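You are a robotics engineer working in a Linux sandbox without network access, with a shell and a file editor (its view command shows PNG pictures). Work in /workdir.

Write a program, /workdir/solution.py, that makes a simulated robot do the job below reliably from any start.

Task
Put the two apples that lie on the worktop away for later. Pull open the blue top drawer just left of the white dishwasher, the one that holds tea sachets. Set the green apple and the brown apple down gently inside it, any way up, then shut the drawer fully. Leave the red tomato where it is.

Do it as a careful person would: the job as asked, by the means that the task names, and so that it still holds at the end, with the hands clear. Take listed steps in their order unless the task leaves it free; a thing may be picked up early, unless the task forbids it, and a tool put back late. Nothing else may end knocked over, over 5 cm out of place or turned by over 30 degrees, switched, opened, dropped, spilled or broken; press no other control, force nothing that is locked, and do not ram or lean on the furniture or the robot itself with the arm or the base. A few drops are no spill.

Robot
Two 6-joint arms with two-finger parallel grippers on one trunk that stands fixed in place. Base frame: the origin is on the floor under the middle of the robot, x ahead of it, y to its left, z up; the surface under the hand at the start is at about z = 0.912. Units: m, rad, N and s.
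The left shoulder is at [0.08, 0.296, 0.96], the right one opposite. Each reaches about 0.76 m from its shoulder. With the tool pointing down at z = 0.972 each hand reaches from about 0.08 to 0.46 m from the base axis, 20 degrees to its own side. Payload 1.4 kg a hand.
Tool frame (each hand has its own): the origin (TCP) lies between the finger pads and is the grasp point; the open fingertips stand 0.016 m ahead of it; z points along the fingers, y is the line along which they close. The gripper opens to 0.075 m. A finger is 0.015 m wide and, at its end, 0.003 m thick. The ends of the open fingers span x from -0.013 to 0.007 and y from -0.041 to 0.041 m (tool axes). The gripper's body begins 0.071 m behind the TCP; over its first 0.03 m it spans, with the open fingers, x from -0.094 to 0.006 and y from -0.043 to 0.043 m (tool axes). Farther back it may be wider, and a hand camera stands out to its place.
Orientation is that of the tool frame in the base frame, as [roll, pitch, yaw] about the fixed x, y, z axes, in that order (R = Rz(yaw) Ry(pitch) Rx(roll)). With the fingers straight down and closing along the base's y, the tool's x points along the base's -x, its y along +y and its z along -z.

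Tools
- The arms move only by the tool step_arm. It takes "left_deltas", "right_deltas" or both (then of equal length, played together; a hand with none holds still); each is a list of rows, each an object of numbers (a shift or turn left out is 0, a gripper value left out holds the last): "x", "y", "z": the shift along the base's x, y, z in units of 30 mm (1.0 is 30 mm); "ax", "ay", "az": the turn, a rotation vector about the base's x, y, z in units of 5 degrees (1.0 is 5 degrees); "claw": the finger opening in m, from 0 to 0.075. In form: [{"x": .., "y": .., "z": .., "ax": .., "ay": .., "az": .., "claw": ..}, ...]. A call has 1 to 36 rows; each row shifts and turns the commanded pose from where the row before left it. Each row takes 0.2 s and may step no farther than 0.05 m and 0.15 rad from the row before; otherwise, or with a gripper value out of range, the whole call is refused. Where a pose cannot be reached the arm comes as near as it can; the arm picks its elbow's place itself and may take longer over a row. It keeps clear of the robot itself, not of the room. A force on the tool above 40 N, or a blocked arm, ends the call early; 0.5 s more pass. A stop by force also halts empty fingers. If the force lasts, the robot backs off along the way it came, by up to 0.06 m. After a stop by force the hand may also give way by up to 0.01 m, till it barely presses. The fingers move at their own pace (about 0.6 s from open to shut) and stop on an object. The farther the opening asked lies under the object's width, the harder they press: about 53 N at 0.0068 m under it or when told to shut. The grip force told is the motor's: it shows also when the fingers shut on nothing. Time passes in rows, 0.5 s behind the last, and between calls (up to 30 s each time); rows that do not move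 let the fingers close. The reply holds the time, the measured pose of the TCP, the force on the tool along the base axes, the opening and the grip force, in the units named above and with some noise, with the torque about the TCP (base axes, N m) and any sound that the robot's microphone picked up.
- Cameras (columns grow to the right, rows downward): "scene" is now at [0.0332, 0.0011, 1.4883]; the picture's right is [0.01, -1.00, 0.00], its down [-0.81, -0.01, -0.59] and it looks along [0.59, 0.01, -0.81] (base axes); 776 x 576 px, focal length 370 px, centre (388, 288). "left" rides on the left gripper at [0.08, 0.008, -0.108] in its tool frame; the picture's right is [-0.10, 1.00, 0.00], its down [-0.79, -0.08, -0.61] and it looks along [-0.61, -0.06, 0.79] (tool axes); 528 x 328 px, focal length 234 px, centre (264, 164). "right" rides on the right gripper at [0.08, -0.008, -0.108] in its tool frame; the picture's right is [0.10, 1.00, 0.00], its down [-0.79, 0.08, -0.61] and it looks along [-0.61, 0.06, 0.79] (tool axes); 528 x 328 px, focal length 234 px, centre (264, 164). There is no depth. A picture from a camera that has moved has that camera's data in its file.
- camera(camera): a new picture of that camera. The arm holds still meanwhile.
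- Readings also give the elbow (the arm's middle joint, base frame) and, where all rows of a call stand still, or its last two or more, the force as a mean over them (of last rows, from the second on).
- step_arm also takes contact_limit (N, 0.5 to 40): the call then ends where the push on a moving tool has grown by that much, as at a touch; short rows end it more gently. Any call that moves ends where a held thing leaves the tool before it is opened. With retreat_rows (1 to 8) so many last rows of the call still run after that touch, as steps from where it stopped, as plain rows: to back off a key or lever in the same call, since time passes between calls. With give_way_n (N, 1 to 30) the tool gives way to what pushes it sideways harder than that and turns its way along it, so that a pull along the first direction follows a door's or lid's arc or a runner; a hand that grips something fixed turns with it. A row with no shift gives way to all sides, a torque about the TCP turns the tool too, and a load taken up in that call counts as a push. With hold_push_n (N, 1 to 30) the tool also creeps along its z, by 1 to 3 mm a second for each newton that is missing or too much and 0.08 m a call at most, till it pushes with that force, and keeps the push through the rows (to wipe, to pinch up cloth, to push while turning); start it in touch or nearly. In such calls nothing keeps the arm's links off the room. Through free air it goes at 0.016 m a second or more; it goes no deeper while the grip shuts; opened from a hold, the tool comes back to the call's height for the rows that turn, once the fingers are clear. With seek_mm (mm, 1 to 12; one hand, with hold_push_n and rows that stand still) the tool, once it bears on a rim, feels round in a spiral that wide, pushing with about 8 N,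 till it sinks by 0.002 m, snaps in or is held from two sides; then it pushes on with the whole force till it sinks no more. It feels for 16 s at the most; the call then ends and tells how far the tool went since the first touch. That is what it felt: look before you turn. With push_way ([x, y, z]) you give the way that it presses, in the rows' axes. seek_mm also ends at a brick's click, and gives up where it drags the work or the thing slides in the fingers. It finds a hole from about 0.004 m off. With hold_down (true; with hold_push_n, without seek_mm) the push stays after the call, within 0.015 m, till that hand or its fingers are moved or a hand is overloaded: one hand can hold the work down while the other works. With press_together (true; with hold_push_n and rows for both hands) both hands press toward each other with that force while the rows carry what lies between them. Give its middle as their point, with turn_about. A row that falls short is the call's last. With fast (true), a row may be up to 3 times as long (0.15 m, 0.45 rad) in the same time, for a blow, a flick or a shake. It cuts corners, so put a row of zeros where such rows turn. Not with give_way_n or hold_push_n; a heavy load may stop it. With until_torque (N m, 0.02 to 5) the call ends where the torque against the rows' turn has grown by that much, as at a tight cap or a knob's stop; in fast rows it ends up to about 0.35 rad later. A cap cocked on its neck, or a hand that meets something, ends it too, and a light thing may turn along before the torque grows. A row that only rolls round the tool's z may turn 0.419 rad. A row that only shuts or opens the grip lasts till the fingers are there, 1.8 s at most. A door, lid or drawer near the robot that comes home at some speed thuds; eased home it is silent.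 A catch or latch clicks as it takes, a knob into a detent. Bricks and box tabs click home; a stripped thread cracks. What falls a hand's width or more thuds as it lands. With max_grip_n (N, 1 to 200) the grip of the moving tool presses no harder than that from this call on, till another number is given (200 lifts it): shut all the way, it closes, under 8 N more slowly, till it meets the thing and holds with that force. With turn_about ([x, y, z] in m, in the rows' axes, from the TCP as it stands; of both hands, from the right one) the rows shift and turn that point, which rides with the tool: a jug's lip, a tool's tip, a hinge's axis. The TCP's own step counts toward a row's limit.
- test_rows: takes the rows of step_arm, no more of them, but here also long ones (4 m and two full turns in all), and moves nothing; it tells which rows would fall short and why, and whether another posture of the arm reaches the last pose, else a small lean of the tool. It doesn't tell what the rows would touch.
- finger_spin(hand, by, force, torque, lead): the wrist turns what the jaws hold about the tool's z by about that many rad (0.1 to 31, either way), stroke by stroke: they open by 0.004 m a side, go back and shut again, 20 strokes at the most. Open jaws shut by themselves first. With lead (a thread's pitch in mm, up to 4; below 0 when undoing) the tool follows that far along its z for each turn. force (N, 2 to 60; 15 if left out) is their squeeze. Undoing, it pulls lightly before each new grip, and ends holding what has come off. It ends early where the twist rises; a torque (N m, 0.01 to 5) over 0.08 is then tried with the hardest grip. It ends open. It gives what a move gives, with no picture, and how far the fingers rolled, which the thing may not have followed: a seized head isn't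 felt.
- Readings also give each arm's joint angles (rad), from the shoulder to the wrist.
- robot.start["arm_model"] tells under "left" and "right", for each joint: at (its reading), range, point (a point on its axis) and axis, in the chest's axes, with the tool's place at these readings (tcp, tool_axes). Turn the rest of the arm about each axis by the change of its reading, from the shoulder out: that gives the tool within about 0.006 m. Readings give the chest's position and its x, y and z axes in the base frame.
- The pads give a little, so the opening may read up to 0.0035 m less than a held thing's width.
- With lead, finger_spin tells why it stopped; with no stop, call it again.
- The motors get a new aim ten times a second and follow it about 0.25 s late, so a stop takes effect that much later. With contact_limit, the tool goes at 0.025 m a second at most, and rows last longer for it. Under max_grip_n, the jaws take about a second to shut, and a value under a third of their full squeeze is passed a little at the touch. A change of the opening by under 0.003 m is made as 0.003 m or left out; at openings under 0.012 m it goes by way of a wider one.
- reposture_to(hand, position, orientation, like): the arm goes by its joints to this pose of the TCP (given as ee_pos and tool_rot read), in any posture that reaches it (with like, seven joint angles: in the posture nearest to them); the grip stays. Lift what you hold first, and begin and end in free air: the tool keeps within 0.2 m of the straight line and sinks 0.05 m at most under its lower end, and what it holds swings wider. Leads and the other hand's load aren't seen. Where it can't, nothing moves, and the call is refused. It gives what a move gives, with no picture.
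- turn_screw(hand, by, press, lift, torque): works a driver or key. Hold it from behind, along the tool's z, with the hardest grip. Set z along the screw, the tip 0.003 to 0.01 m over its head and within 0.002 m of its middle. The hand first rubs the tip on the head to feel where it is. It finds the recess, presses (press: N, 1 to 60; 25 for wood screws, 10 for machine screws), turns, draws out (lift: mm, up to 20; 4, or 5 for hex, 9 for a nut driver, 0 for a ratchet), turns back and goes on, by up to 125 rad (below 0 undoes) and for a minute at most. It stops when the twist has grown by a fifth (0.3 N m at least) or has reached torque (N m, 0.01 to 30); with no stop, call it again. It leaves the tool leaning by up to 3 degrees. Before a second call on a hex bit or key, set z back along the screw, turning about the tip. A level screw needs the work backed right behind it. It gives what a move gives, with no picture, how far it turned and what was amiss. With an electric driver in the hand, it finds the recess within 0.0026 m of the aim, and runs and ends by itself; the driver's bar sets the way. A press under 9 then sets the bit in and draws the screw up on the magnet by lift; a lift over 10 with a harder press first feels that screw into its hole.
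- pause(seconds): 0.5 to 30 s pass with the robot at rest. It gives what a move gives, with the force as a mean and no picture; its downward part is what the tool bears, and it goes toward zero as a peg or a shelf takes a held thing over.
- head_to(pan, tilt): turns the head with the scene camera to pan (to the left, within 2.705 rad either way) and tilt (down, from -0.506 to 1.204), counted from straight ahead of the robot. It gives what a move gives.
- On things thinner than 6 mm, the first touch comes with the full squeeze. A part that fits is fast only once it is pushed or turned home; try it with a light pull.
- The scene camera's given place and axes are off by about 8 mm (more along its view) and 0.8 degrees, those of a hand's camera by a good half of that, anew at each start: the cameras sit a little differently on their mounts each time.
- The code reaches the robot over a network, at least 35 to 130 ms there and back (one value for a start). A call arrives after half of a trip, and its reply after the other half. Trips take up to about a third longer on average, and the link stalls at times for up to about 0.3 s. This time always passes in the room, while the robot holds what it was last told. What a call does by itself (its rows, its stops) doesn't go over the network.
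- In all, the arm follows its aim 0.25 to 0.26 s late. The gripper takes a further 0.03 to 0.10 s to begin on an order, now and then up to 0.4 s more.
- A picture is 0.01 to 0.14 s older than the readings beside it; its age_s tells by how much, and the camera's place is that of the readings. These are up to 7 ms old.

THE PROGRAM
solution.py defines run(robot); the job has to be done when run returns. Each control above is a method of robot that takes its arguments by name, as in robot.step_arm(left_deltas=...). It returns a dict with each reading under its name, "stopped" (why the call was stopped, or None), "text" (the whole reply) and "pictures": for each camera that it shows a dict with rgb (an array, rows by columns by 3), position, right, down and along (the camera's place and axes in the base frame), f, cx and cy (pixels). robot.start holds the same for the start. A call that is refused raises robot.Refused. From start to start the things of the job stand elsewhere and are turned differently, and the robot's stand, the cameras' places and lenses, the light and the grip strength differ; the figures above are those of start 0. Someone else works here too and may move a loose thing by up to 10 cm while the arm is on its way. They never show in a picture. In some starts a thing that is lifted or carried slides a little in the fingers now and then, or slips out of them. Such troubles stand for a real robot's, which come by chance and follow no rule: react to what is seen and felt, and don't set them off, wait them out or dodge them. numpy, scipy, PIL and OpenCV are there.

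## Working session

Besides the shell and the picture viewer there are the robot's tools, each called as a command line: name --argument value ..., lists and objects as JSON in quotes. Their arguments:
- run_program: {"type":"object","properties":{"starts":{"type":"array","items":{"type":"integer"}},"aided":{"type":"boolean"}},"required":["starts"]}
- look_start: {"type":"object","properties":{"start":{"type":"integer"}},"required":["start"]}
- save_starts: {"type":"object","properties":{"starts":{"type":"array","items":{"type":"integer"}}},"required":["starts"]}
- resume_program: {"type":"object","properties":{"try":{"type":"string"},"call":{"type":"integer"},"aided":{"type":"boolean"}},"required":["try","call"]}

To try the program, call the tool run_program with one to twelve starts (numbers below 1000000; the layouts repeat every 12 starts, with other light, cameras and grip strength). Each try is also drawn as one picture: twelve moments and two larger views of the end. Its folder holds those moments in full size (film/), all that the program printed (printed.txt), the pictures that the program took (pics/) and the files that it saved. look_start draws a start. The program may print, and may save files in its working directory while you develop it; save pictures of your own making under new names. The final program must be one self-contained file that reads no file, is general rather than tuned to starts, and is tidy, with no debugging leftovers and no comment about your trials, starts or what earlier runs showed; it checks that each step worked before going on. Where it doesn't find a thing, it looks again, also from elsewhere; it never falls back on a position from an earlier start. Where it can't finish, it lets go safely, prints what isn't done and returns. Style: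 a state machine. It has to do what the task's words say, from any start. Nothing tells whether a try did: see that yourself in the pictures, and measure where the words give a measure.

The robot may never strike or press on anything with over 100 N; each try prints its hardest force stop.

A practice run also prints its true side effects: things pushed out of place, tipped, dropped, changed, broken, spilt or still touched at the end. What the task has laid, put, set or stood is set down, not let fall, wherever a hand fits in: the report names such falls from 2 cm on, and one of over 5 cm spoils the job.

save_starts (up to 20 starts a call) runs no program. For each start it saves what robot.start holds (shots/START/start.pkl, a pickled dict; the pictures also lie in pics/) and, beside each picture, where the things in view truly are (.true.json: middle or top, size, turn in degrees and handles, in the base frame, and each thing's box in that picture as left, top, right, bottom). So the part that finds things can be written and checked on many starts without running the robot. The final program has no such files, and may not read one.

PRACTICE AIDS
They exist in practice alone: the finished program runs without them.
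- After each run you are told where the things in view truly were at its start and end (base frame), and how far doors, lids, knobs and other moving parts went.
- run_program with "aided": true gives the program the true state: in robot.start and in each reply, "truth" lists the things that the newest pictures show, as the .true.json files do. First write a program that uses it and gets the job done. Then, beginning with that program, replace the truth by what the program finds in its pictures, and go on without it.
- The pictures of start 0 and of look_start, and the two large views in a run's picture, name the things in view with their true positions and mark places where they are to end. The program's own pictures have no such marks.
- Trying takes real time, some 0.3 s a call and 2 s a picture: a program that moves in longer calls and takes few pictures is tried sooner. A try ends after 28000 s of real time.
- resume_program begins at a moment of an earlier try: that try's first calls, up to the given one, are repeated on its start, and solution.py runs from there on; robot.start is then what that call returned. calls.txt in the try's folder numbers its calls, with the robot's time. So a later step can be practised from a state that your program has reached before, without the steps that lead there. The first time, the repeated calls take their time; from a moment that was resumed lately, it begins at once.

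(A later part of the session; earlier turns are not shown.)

View /workdir/dev/m1.png

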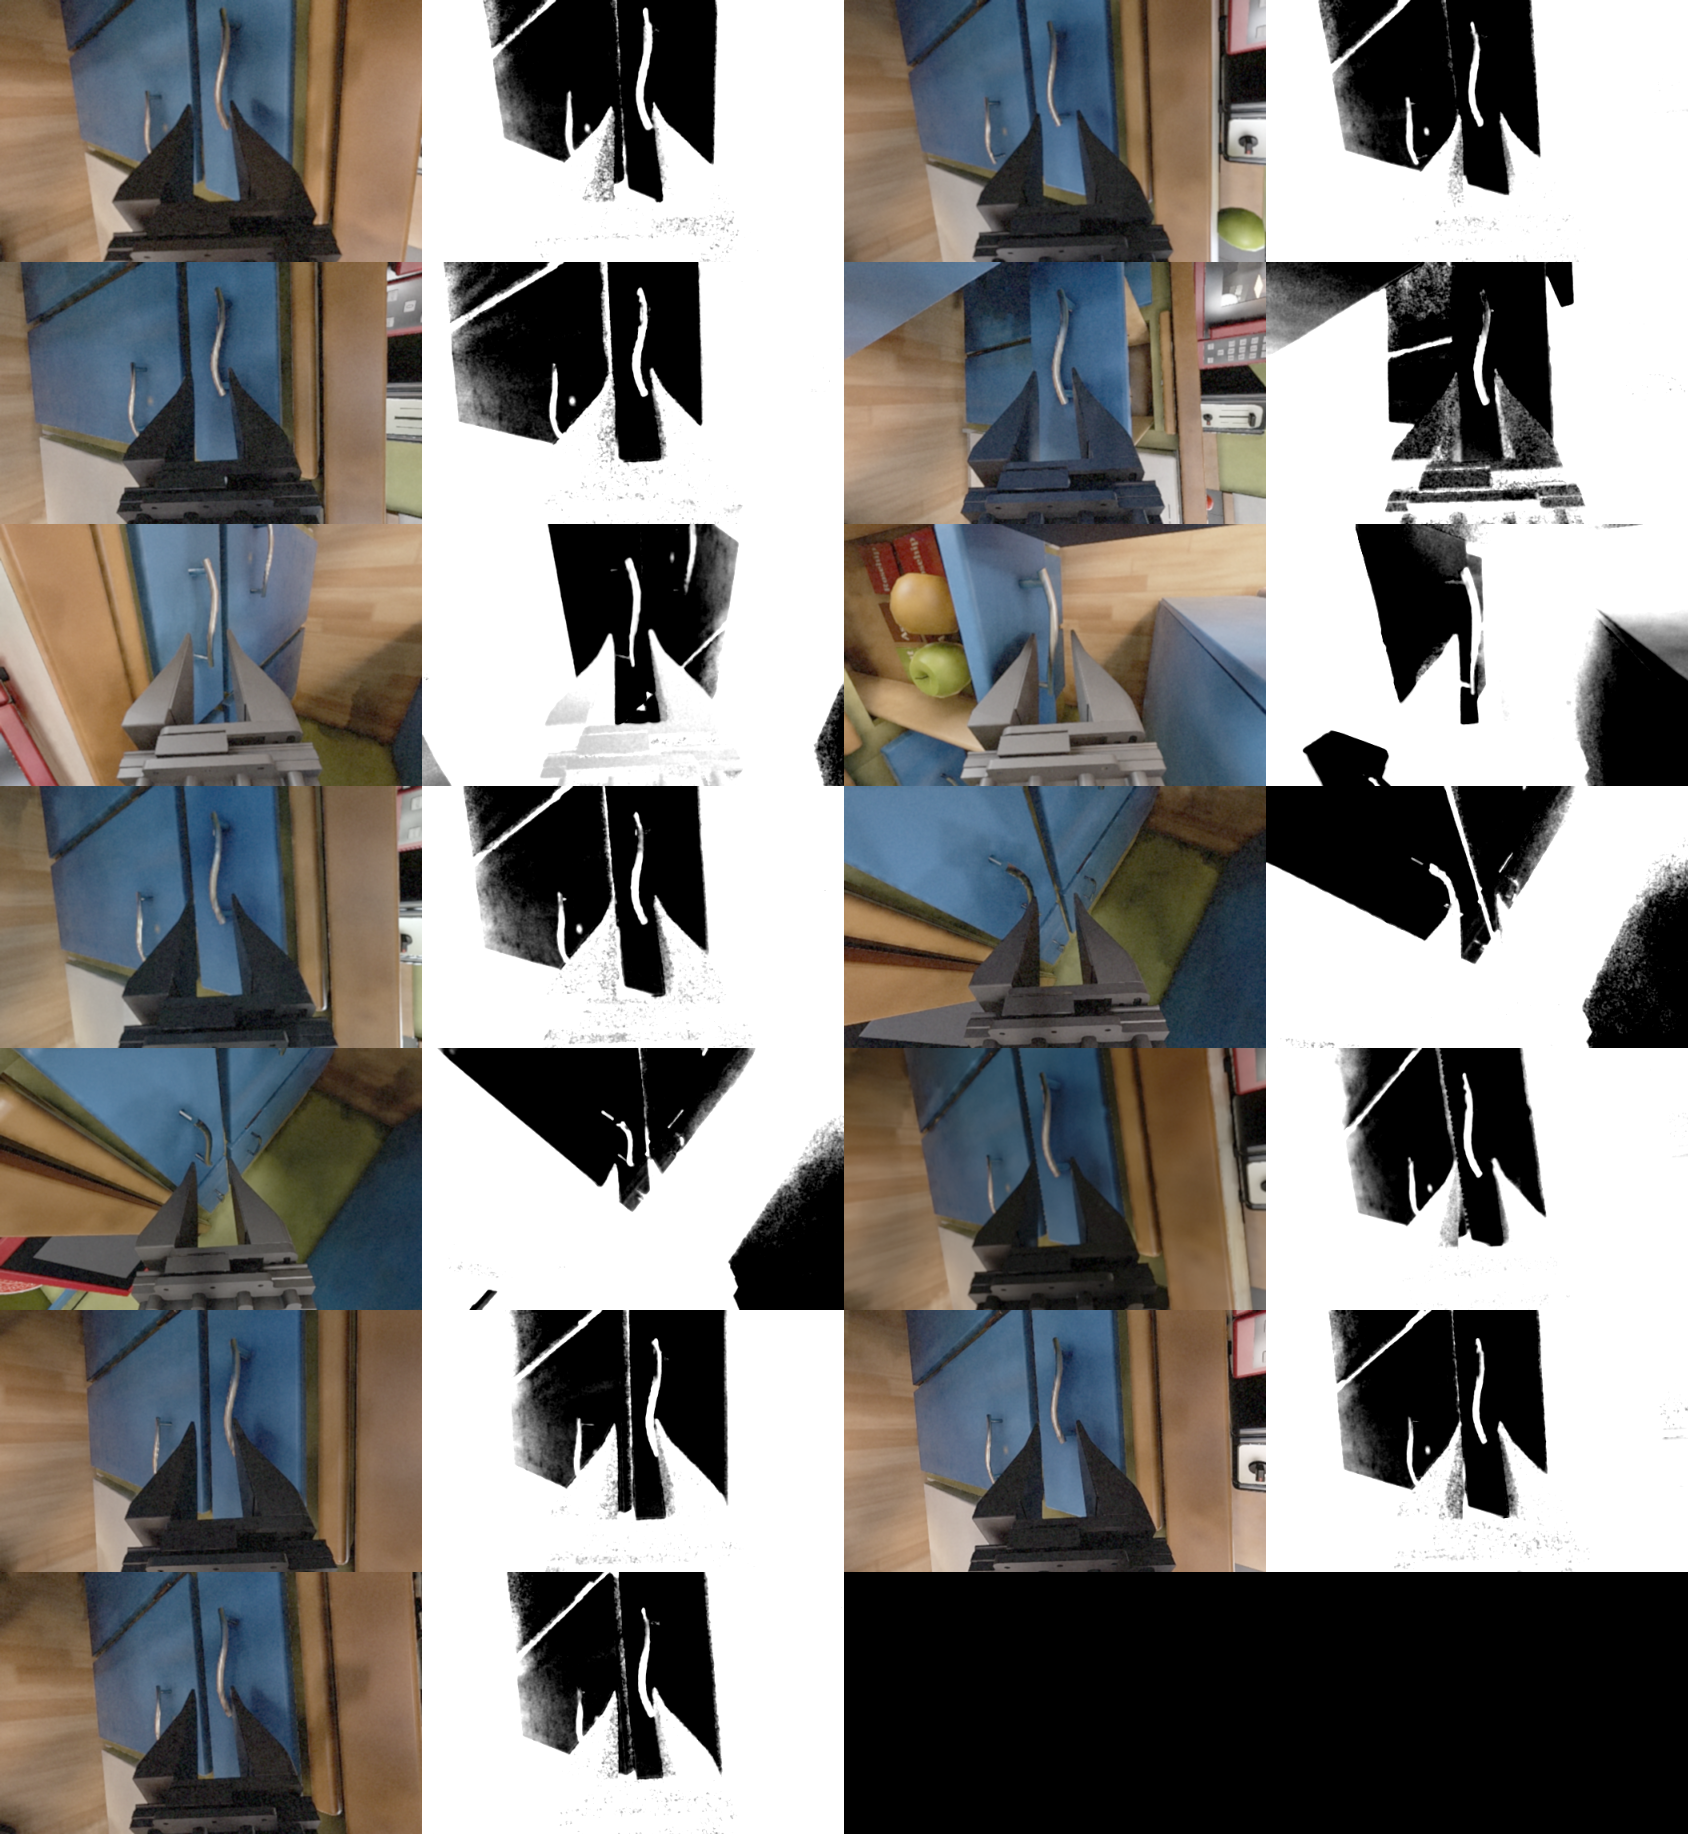

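```bash
cd /workdir; ls; ls dev src; wc -l src/*.py; cat src/a_geom.py
```

```text
__pycache__
dev
pics
runs
shots
solution.py
src
start0
dev:
avg.py
build.sh
e.py
fitedges.py
hooks.py
hp.pkl
hp.py
keep_dev1.py
kin.py
lp.py
m1.png
m2.png
mk.sh
mont.py
sfm.pkl
sfm.py
sm.py
sol.py
t.py
t2.py
t3.py
t4.py
t5.py
t6.py
t7.py
t8.py
tk.py
util.py
v.py
x.py
xbase.py

src:
a_geom.py
b_vision.py
c_things.py
d_plan.py
e_job.py
  209 src/a_geom.py
  216 src/b_vision.py
  252 src/c_things.py
  210 src/d_plan.py
  496 src/e_job.py
 1383 total
"""Puts the two apples into the tea drawer and shuts it.

The job is a state machine (class Job, at the end). It rests on a model of the arms, a model of the
kitchen's fixed furniture whose place is found in the head camera's pictures, and on the hand cameras,
which guide the last part of every reach.

Kitchen axes: the origin is on the floor under the shut drawer's handle; `d` points into the cabinets,
`l` to the left along them, `z` up. Units are m, rad, N and s.
"""
import cv2
import numpy as np
from scipy.ndimage import map_coordinates
from scipy.optimize import least_squares
from scipy.spatial.transform import Rotation

UP = np.array([0.0, 0.0, 1.0])
norm = np.linalg.norm


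def unit(v):
    return v / norm(v, axis=-1, keepdims=True)


def turn(vector):
    return Rotation.from_rotvec(vector).as_matrix()


def turn_between(first, second):
    return Rotation.from_matrix(second @ first.T).as_rotvec()


def grid(*axes):
    """Every combination of the given values, as one flat array for each axis."""
    return [a.ravel() for a in np.meshgrid(*axes, indexing="ij")]


def degrees(first, last, step):
    return np.radians(np.arange(first, last + 1e-6, step))


def tool_axes(heading, dip, roll):
    """Orientation of a tool that points `dip` below the horizontal; at roll 0 its camera is underneath."""
    heading, dip, roll = np.broadcast_arrays(heading, dip, roll)
    z = np.stack([np.cos(heading) * np.cos(dip), np.sin(heading) * np.cos(dip), -np.sin(dip)], -1)
    x = np.stack([-np.cos(heading) * np.sin(dip), -np.sin(heading) * np.sin(dip), -np.cos(dip)], -1)
    x = np.cos(roll)[..., None] * x + np.sin(roll)[..., None] * np.cross(z, x)
    return np.stack([x, np.cross(z, x), z], -1)


# ---------------------------------------------------------------------------------------------- arms

HANDS = ("left", "right")
MOUNT = {"left": np.array([0.06, 0.3, 0.96]), "right": np.array([0.06, -0.3, 0.96])}
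SHOULDER_OUT, UPPER_ARM, FOREARM, FOREARM_BEND, WRIST = 0.02, 0.264, 0.2523, 0.2402, 0.0738
WRIST_TO_TCP = np.array([0.044, 0.0, 0.1666])
# Joints: swivel, shoulder, elbow, wrist pitch, wrist yaw, roll.
JOINT_LOW = np.array([-2.5, -1.5, 0.3, -1.536, -1.536, -2.059])
JOINT_HIGH = np.array([2.5, 2.05, 3.0, 1.536, 1.536, 2.059])
OPEN = 0.075
# The plate that carries the arms, the mast and the head: boxes in the base frame.
TRUNK = ((-0.076, 0.16, -0.423, 0.423, 0.84, 0.873), (-0.06, 0.02, -0.04, 0.04, 0.0, 1.5),
         (-0.08, 0.08, -0.09, 0.09, 1.42, 1.6))


def other(hand):
    return HANDS[1 - HANDS.index(hand)]


def joints_for(hand, position, axes):
    """Inverse kinematics. Gives the joints and how much farther the arm could still stretch."""
    wrist = position - axes @ WRIST_TO_TCP - MOUNT[hand]
    x, z = axes[..., 0], axes[..., 2]
    swivel = np.arctan2(wrist[..., 1], wrist[..., 0])
    out = np.stack([np.cos(swivel), np.sin(swivel), 0 * swivel], -1)
    pitch = np.arctan2((z * out).sum(-1), z[..., 2]) % (2 * np.pi)
    yaw = np.arcsin(np.clip((z * np.cross(UP, out)).sum(-1), -1, 1))
    under = np.cos(pitch)[..., None] * out - np.sin(pitch)[..., None] * UP
    roll = np.arctan2((np.cross(under, x) * z).sum(-1), (under * x).sum(-1))
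    far = np.hypot(wrist[..., 0], wrist[..., 1]) - SHOULDER_OUT - WRIST * np.sin(pitch)
    high = wrist[..., 2] - WRIST * np.cos(pitch)
    span = np.hypot(far, high)
    bend = np.arccos(np.clip((span ** 2 - UPPER_ARM ** 2 - FOREARM ** 2) / (2 * UPPER_ARM * FOREARM), -1, 1))
    shoulder = np.arctan2(far, high) - np.arctan2(FOREARM * np.sin(bend), UPPER_ARM + FOREARM * np.cos(bend))
    elbow = bend + FOREARM_BEND
    joints = np.stack([swivel, shoulder, elbow, pitch - shoulder - elbow, yaw, roll], -1)
    return joints, UPPER_ARM + FOREARM - span


def joint_room(joints):
    return np.minimum(joints - JOINT_LOW, JOINT_HIGH - joints).min(-1)


def links(hand, joints):
    """Forward kinematics: TCP, tool axes and the middles of the spheres that cover the arm."""
    swivel, shoulder, elbow, wrist_pitch, yaw, roll = np.moveaxis(joints[..., None], -2, 0)
    out = np.concatenate([np.cos(swivel), np.sin(swivel), 0 * swivel], -1)

    def way(angle):
        return np.sin(angle) * out + np.cos(angle) * UP

    pitch = shoulder + elbow + wrist_pitch
    root = MOUNT[hand] + SHOULDER_OUT * out
    knee = root + UPPER_ARM * way(shoulder)
    hump = knee + 0.06 * way(shoulder + elbow - np.pi / 2)
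    joint = knee + FOREARM * way(shoulder + elbow - FOREARM_BEND)
    wrist = joint + WRIST * way(pitch)
    under = way(pitch + np.pi / 2)
    z = np.cos(yaw) * way(pitch) + np.sin(yaw) * np.cross(UP, out)
    x = np.cos(roll) * under + np.sin(roll) * np.cross(z, under)
    axes = np.stack([x, np.cross(z, x), z], -1)
    spheres = [root + (knee - root) * k for k in (0.35, 0.6, 0.8, 1.0)]
    spheres += [hump + (joint - hump) * k for k in (0.0, 0.2, 0.4, 0.6, 0.8, 1.0)]
    spheres += [joint - 0.045 * under, wrist - 0.065 * under, wrist - 0.03 * under]
    return wrist + axes @ WRIST_TO_TCP, axes, np.stack(spheres, -2)


ARM_RADII = np.array([0.04, 0.04, 0.055, 0.068, 0.075, 0.067, 0.055, 0.048, 0.045, 0.048, 0.042, 0.042, 0.036])


def hand_spheres(width):
    """Spheres (x, y, z, radius) in the tool frame that cover the fingers, the body and the camera."""
    spheres = []
    sections = ((0.014, -0.009, 0.003), (0.002, -0.018, 0.005), (-0.012, -0.027, 0.008), (-0.026, -0.037, 0.014),
                (-0.04, -0.048, 0.022), (-0.053, -0.065, 0.027), (-0.066, -0.092, 0.03))
    for z, back, thick in sections:
        for x in np.linspace(back + 0.002, 0.005, 2 + int(-back / 0.025)):
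            spheres += [(x, side * (width / 2 + thick - 0.002), z, 0.002) for side in (-1, 1)]
    spheres += [(x, y, -0.086, 0.016) for x in (-0.079, -0.044, -0.009) for y in (-0.03, 0.0, 0.03)]
    spheres += [(-0.044, 0.0, z, 0.034) for z in (-0.115, -0.14, -0.165)]
    spheres += [(x, 0.0, -0.113, 0.01) for x in (0.0, 0.017, 0.034, 0.051, 0.068)]
    spheres += [(0.087, 0.0, -0.114, 0.021)]
    return np.array(spheres)


def body(hand, joints, width, held=None):
    """Middles (base frame) and radii of all spheres of an arm, with what it holds as the last one."""
    tcp, axes, arm = links(hand, joints)
    spheres = hand_spheres(width)
    if held is not None:
        spheres = np.vstack([spheres, held])
    middles = tcp[..., None, :] + spheres[:, :3] @ np.swapaxes(axes, -1, -2)
    return np.concatenate([arm, middles], -2), np.concatenate([ARM_RADII, spheres[:, 3]])


# ------------------------------------------------------------------------------------------- kitchen

WORKTOP, WORKTOP_EDGE = 0.912, 0.016
HANDLE = np.array([0.0, 0.0, 0.786])
FRONT, FRONT_TOP, FRONT_BOTTOM, FRONT_HALF = 0.028, 0.84, 0.727, 0.14
INSIDE_FRONT, INSIDE_HALF, INSIDE_FLOOR, WALL_TOP = 0.057, 0.11, 0.751, 0.825
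APPLE_RADIUS, APPLE_MIDDLE = 0.033, 0.032

# Boxes: d from, d to, l from, l to, z from, z to.
FURNITURE = {
    "worktop": (WORKTOP_EDGE, 1.0, -3.0, 1.0, 0.873, WORKTOP),
    "board": (0.032, 1.0, -0.13, 0.13, 0.847, 0.873),
    "dishwasher": (0.005, 1.0, -3.0, -0.165, 0.0, 0.88),
    "cupboard": (-0.005, 1.0, -0.165, 1.0, 0.0, 0.69),
    "next drawer": (-0.005, 1.0, 0.15, 1.0, 0.0, 0.84),
    "frame": (0.045, 1.0, -0.17, 0.17, 0.0, 0.88),
    "pantry": (-0.64, -0.362, 0.042, 1.0, 0.0, 2.5),
    "pantry handle": (-0.585, -0.445, 0.003, 0.05, 1.203, 1.223),
    "fridge": (-1.5, -0.64, -0.05, 1.0, 0.0, 2.5),
    "side wall": (-1.0, 1.0, 0.5, 1.0, 0.0, 2.5),
    "back wall": (0.57, 1.0, -3.0, 1.0, 0.0, 2.5),
    "shelf": (0.28, 1.0, -0.48, 1.0, 1.23, 2.5),
    "microwave": (0.13, 1.0, 0.02, 1.0, 0.9, 1.22),
    "microwave corner": (0.04, 1.0, 0.25, 1.0, 0.9, 1.22),
    "toaster": (0.3, 1.0, -0.18, 0.05, 0.9, 1.12),
    "tap": (0.3, 1.0, -1.5, -0.95, 0.9, 1.4),
    "sink rim": (0.05, 1.0, -1.7, -0.79, 0.9, 0.928),
    "table": (-1.5, -0.3, -3.0, -1.15, 0.0, 0.95),
}


def drawer_boxes(opening):
    """The drawer's parts when it stands open by so much."""
    front, back = FRONT - opening, 0.1
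    return {
        "front": (front, front + 0.019, -FRONT_HALF, FRONT_HALF, FRONT_BOTTOM, FRONT_TOP),
        "inner front": (front, INSIDE_FRONT - opening, -0.12, 0.12, 0.74, WALL_TOP),
        "right wall": (front, back, -0.12, -INSIDE_HALF, 0.74, WALL_TOP),
        "left wall": (front, back, INSIDE_HALF, 0.12, 0.74, WALL_TOP),
        "floor": (front, back, -0.12, 0.12, 0.74, INSIDE_FLOOR),
        "handle": (front - 0.033, front, -0.055, 0.055, 0.781, 0.791),
    }


def box_distance(points, box):
    """Signed distance from points to a box."""
    gaps = [np.maximum(box[2 * k] - points[..., k], points[..., k] - box[2 * k + 1]) for k in range(3)]
    outside = np.sqrt(sum(np.maximum(g, 0) ** 2 for g in gaps))
    return outside + np.minimum(np.maximum(np.maximum(gaps[0], gaps[1]), gaps[2]), 0)


class Kitchen:
    """Where the kitchen lies in the base frame."""

    def __init__(self, x, y, heading):
        self.origin = np.array([x, y, 0.0])
        self.heading = heading
        self.axes = turn(heading * UP)
        self.inward, self.leftward = self.axes[:, 0], self.axes[:, 1]

    def to_base(self, points):
        return np.asarray(points) @ self.axes.T + self.origin

    def from_base(self, points):
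        return (points - self.origin) @ self.axes
```

```bash
cd /workdir; cat src/d_plan.py; cat dev/build.sh dev/mk.sh
```

```text
# ------------------------------------------------------------------------------------------ planning

HELD = np.array([-0.005, 0.0, -0.002])  # where an apple's middle is held, in the tool frame
HELD_BALL = np.append(HELD, APPLE_RADIUS)
BAR_OPEN = 0.028  # the fingers' opening round the handle
BAR_DEPTH = 0.006  # how far behind the TCP the handle is held
AMPLE = 0.06  # clearances are not told apart beyond this
PICK_STAND_OFF, HANDLE_STAND_OFF, HANDLE_BACK_OFF = 0.09, 0.065, 0.04
FULL_PULL = 0.3


class Space:
    """What one arm has to keep clear of: furniture, the drawer, the robot itself, and balls (x, y, z, radius)."""

    def __init__(self, hand, kitchen, opening, balls):
        self.hand, self.kitchen = hand, kitchen
        self.boxes = {**FURNITURE, **({} if opening is None else drawer_boxes(opening))}
        self.balls = np.array(balls, np.float32).reshape(-1, 4)

    def clearance(self, joints, width, held=None, resting=False):
        """The arm's least distance from anything. If `resting`, the fingertips may come near what lies under them."""
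        middles, radii = body(self.hand, joints, width, held)
        middles, radii = middles.astype(np.float32), radii.astype(np.float32)
        tips = np.concatenate([0 * ARM_RADII, hand_spheres(width)[:, 2] > -0.03, [] if held is None else [1]])
        least = np.full(middles.shape[:-1], AMPLE, np.float32)
        for points, boxes in ((self.kitchen.from_base(middles).astype(np.float32), self.boxes),
                              (middles, dict(enumerate(TRUNK)))):
            low, high = points.reshape(-1, 3).min(0) - 2 * AMPLE, points.reshape(-1, 3).max(0) + 2 * AMPLE
            for name, box in boxes.items():
                if (low < box[1::2]).all() and (high > box[::2]).all():
                    leave = 0.04 * tips if resting and name in ("worktop", "floor") else 0
                    least = np.minimum(least, box_distance(points, box) - radii + leave)
        for ball in self.balls:
            if (low < ball[:3]).all() and (high > ball[:3]).all():
                least = np.minimum(least, norm(middles - ball[:3], axis=-1) - radii - ball[3])
        for root, radius in ((MOUNT[self.hand] - 0.04 * UP, 0.05), (middles[..., :1, :], 0.04),
                             (middles[..., 1:2, :], 0.04)):
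            own = norm(middles[..., 9:, :] - root, axis=-1) - radii[9:] - radius
            least[..., 9:] = np.minimum(least[..., 9:], own)
        return least.min(-1)

    def merit(self, tcp, axes, backs, width, spare=0.004, **options):
        """For each pose, how far the hand may be off, there and at each of `backs` from it, before the arm touches
        something or has less than `spare` left to stretch.

        Cramped joints count a little against a pose; out of reach it has minus infinity."""
        solved = [joints_for(self.hand, tcp + back, axes) for back in backs]
        room = np.min([joint_room(joints) for joints, _ in solved], 0)
        slack = np.min([slack for _, slack in solved], 0)
        reached = (room > 0.07) & (slack > 0.004)
        merit = np.full(reached.shape, -np.inf)
        if reached.any():
            merit[reached] = np.min([self.clearance(joints[reached], width, **options) for joints, _ in solved], 0)
        return np.minimum(np.minimum(merit, slack - spare), 0.04) - 0.03 * np.maximum(0.25 - room, 0)


def route(space, start, goal, width, held=None):
    """A smooth path in the joints that keeps clear, or None. A held apple is kept low."""
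    random = np.random.default_rng(0)
    count = int(np.clip(abs(goal - start).max() / 0.05, 16, 50))
    along = np.linspace(0, 1, count)[:, None]
    waves = np.sin(np.pi * along * [1, 2, 3])
    ends = space.clearance(np.array([start, goal]), width, held)
    needed = np.minimum(0.012, np.minimum(ends[0] + 0.1 * along[:, 0], ends[1] + 0.1 * along[::-1, 0]) - 0.004)
    wanted = 0.05 if held is None else 0.03
    for boldness in (0.15, 0.4, 0.8):
        mean, spread = np.zeros((3, 6)), boldness * np.array([[1.0], [0.5], [0.25]]) * np.ones(6)
        for _ in range(8):
            bends = mean + spread * random.standard_normal((70, 3, 6))
            bends[0] = mean
            paths = start + along * (goal - start) + waves @ bends
            clear = space.clearance(paths, width, held)
            tcp = links(space.hand, paths)[0]
            room = np.minimum(joint_room(paths), paths[..., 2] - 0.45)
            cramped = np.maximum(min(0.1, room[0, 0], room[0, -1]) - room, 0).max(1)
            short = np.maximum(needed - clear, 0).max(1)
            cost = (norm(np.diff(paths, axis=1), axis=-1).sum(1) * 0.2 + norm(np.diff(tcp, axis=1), axis=-1).sum(1)
                    + 2000 * (np.maximum(wanted - clear, 0) ** 2).mean(1) + 100 * short + 20 * cramped)
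            if held is not None:
                cost += 10 * np.maximum(tcp[..., 2] - WORKTOP - 0.065, 0).mean(1)
            order = cost.argsort()
            best = order[0]
            if best == 0 and clear[0].min() >= min(wanted, ends.min()) and cramped[0] == 0:
                break
            mean, spread = bends[best], 0.5 * spread + 0.4 * bends[order[:8]].std(0)
        if short[best] == 0 and cramped[best] < 0.03:
            return paths[best]
    return None


def rest_joints(space, joints, eye, watched):
    """A posture near `joints`, well clear of everything, that hides the watched points least from the eye."""
    swivel, shoulder, elbow, pitch = grid(np.arange(-1.8, 1.81, 0.2), [-0.9, -0.6, -0.3, 0.0],
                                          [1.4, 1.8, 2.2], [2.2, 2.6, 3.0])
    postures = np.stack([swivel, shoulder, elbow, pitch - shoulder - elbow, 0 * swivel, 0 * swivel], -1)
    postures = np.vstack([joints, postures[joint_room(postures) > 0.15]])
    middles, radii = body(space.hand, postures, OPEN)
    hidden = np.array([screened(eye, watched, each, radii + 0.02).mean() for each in middles])
    cost = 10 * hidden + 60 * (AMPLE - space.clearance(postures, OPEN)) + 0.1 * norm(postures - joints, axis=-1)
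    return postures[cost.argmin()]


def handle_grips(kitchen, tilt, slant, side):
    """Tool axes for a grip on the bar: tilted down about the bar, slanted along it, camera to one side."""
    ahead = np.cos(tilt)[:, None] * kitchen.inward - np.sin(tilt)[:, None] * UP
    closing = (np.sin(tilt)[:, None] * kitchen.inward + np.cos(tilt)[:, None] * UP) * side[:, None]
    fingers = np.cos(slant)[:, None] * ahead + np.sin(slant)[:, None] * kitchen.leftward
    return np.stack([np.cross(closing, fingers), closing, fingers], -1)


class Pull:
    """How far one hand can pull the drawer, and how its wrist turns on the way."""

    def __init__(self, space):
        tilt, slant, side, shift = grid(degrees(15, 70, 5), degrees(-35, 40, 5), [1, -1], [-0.012, 0.0])
        axes = handle_grips(space.kitchen, tilt, slant, side)
        openings = np.arange(0, FULL_PULL + 0.001, 0.01)
        change = np.hypot(tilt - tilt[:, None], slant - slant[:, None])
        same = (side == side[:, None]) & (shift == shift[:, None])
        turning = np.where(same & (change < 0.1), 0.3 * change, np.inf)
        awkward = 0.002 * (tilt ** 2 + 2 * slant ** 2)
        total, sources, ends = None, [], []
        for opening in openings:
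            tcp = space.kitchen.to_base(HANDLE + np.stack([0 * shift - opening, shift, 0 * shift], -1))
            tcp = tcp + BAR_DEPTH * axes[..., 2]
            merit = space.merit(tcp, axes, [0], 0.01)
            cost = np.where(merit > 0.012, 15 * (0.04 - merit) ** 2, np.inf) + awkward / len(openings)
            back = HANDLE_STAND_OFF if total is None else HANDLE_BACK_OFF
            free = space.merit(tcp, axes, [0, -back * axes[..., 2]], BAR_OPEN)
            free = np.where(free > 0.008, 0.04 - free, np.inf)
            if total is None:
                total = cost + free + 5 * awkward
            else:
                sources.append((total + turning).argmin(1))
                total = (total + turning).min(1) + cost
            ends.append(total + free - 2 * opening)
        last, grip = np.unravel_index(np.argmin(ends), np.shape(ends))
        grips = [grip]
        for source in sources[:last][::-1]:
            grips.insert(0, source[grips[0]])
        self.hand, self.kitchen, self.shift, self.length = space.hand, space.kitchen, shift[grip], openings[last]
        self.openings, self.tilts, self.slants, self.side = openings[:last + 1], tilt[grips], slant[grips], side[grip]

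    def pose(self, opening):
        """The TCP and the tool axes of the hand on the handle."""
        tilt, slant = (np.interp([opening], self.openings, angles) for angles in (self.tilts, self.slants))
        axes = handle_grips(self.kitchen, tilt, slant, np.array([self.side]))[0]
        return self.kitchen.to_base(HANDLE + [-opening, self.shift, 0]) + BAR_DEPTH * axes[:, 2], axes


def apple_grips(hand, middle):
    """Tool axes worth trying for a grip on an apple there: the fingers close nearly level."""
    bearing = np.arctan2(*(middle - MOUNT[hand])[1::-1])
    heading, dip, roll = grid(degrees(-45, 45, 15), degrees(10, 85, 5), degrees(-105, 105, 15))
    axes = tool_axes(bearing + heading, dip, roll)
    return axes[abs(axes[:, 2, 1]) < 0.22]


def lifting_way(axes):
    """The way a hand leaves a place and comes to it with an apple: up, and a little back."""
    return unit(UP - 0.3 * axes[..., 2] * [1, 1, 0])


def hover_length(middle):
    """How far back along the lifting way an apple from there is at its carrying height."""
    return max(0.035, WORKTOP + APPLE_MIDDLE - middle[2])


def pick_merits(space, middle, axes=None):
    axes = apple_grips(space.hand, middle) if axes is None else axes
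    backs = [0, -0.5 * PICK_STAND_OFF * axes[..., 2], -PICK_STAND_OFF * axes[..., 2], 0.035 * lifting_way(axes)]
    return axes, space.merit(middle - axes @ HELD, axes, backs, OPEN, spare=0.012, resting=True)


def put_merits(space, middle):
    axes = apple_grips(space.hand, middle)
    backs = [part * hover_length(middle) * lifting_way(axes) for part in (0, 0.3, 1)]
    return axes, space.merit(middle - axes @ HELD, axes, backs, OPEN, held=HELD_BALL, resting=True)


def tilt_between(first, second):
    """By how much an apple taken with each of the first tool axes is tilted at each of the second."""
    return np.arccos(np.clip(first[:, 2] @ second[:, 2].T, -1, 1))


def drawer_spot(space, opening, last):
    """The best place for an apple in the drawer and its merit; unless it is the last, room is left for another."""
    d, l = grid(np.arange(INSIDE_FRONT - opening + 0.05, -0.02, 0.02), np.arange(-0.06, 0.061, 0.02))
    spots = space.kitchen.to_base(np.stack([d, l, INSIDE_FLOOR + APPLE_MIDDLE + 0 * d], -1))
    if not len(spots):
        return None, -np.inf
    merits = np.array([put_merits(space, spot)[1].max() for spot in spots])
    if last:
        return spots[merits.argmax()], merits.max()
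    apart = norm(spots - spots[:, None], axis=-1)
    pairs = np.minimum(np.minimum(merits, merits[:, None]), apart - 2 * APPLE_RADIUS - 0.015)
    first, second = np.unravel_index((pairs + 0.1 * (merits + merits[:, None])).argmax(), pairs.shape)
    farther = max(first, second, key=lambda k: norm(spots[k] - MOUNT[space.hand]))
    return spots[farther], pairs[first, second]


def relay_spot(giver, taker):
    """The best place on the worktop for one hand to leave an apple for the other, and its merit."""
    d, l = grid([0.06, 0.08, 0.11, 0.15], np.arange(-0.6, -0.05, 0.03))
    spots = giver.kitchen.to_base(np.stack([d, l, WORKTOP + APPLE_MIDDLE + 0 * d], -1))
    merits = np.array([min(put_merits(giver, spot)[1].max(), pick_merits(taker, spot)[1].max()) for spot in spots])
    best = (merits + 0.1 * np.minimum(d, 0.11)).argmax()
    return spots[best], merits[best]
#!/bin/bash
cd /workdir; cat src/[a-e]_*.py > dev/sol.py
#!/bin/bash
cd /workdir; dev/build.sh; cat dev/sol.py dev/hooks.py > solution.py; python3 -m py_compile solution.py
```

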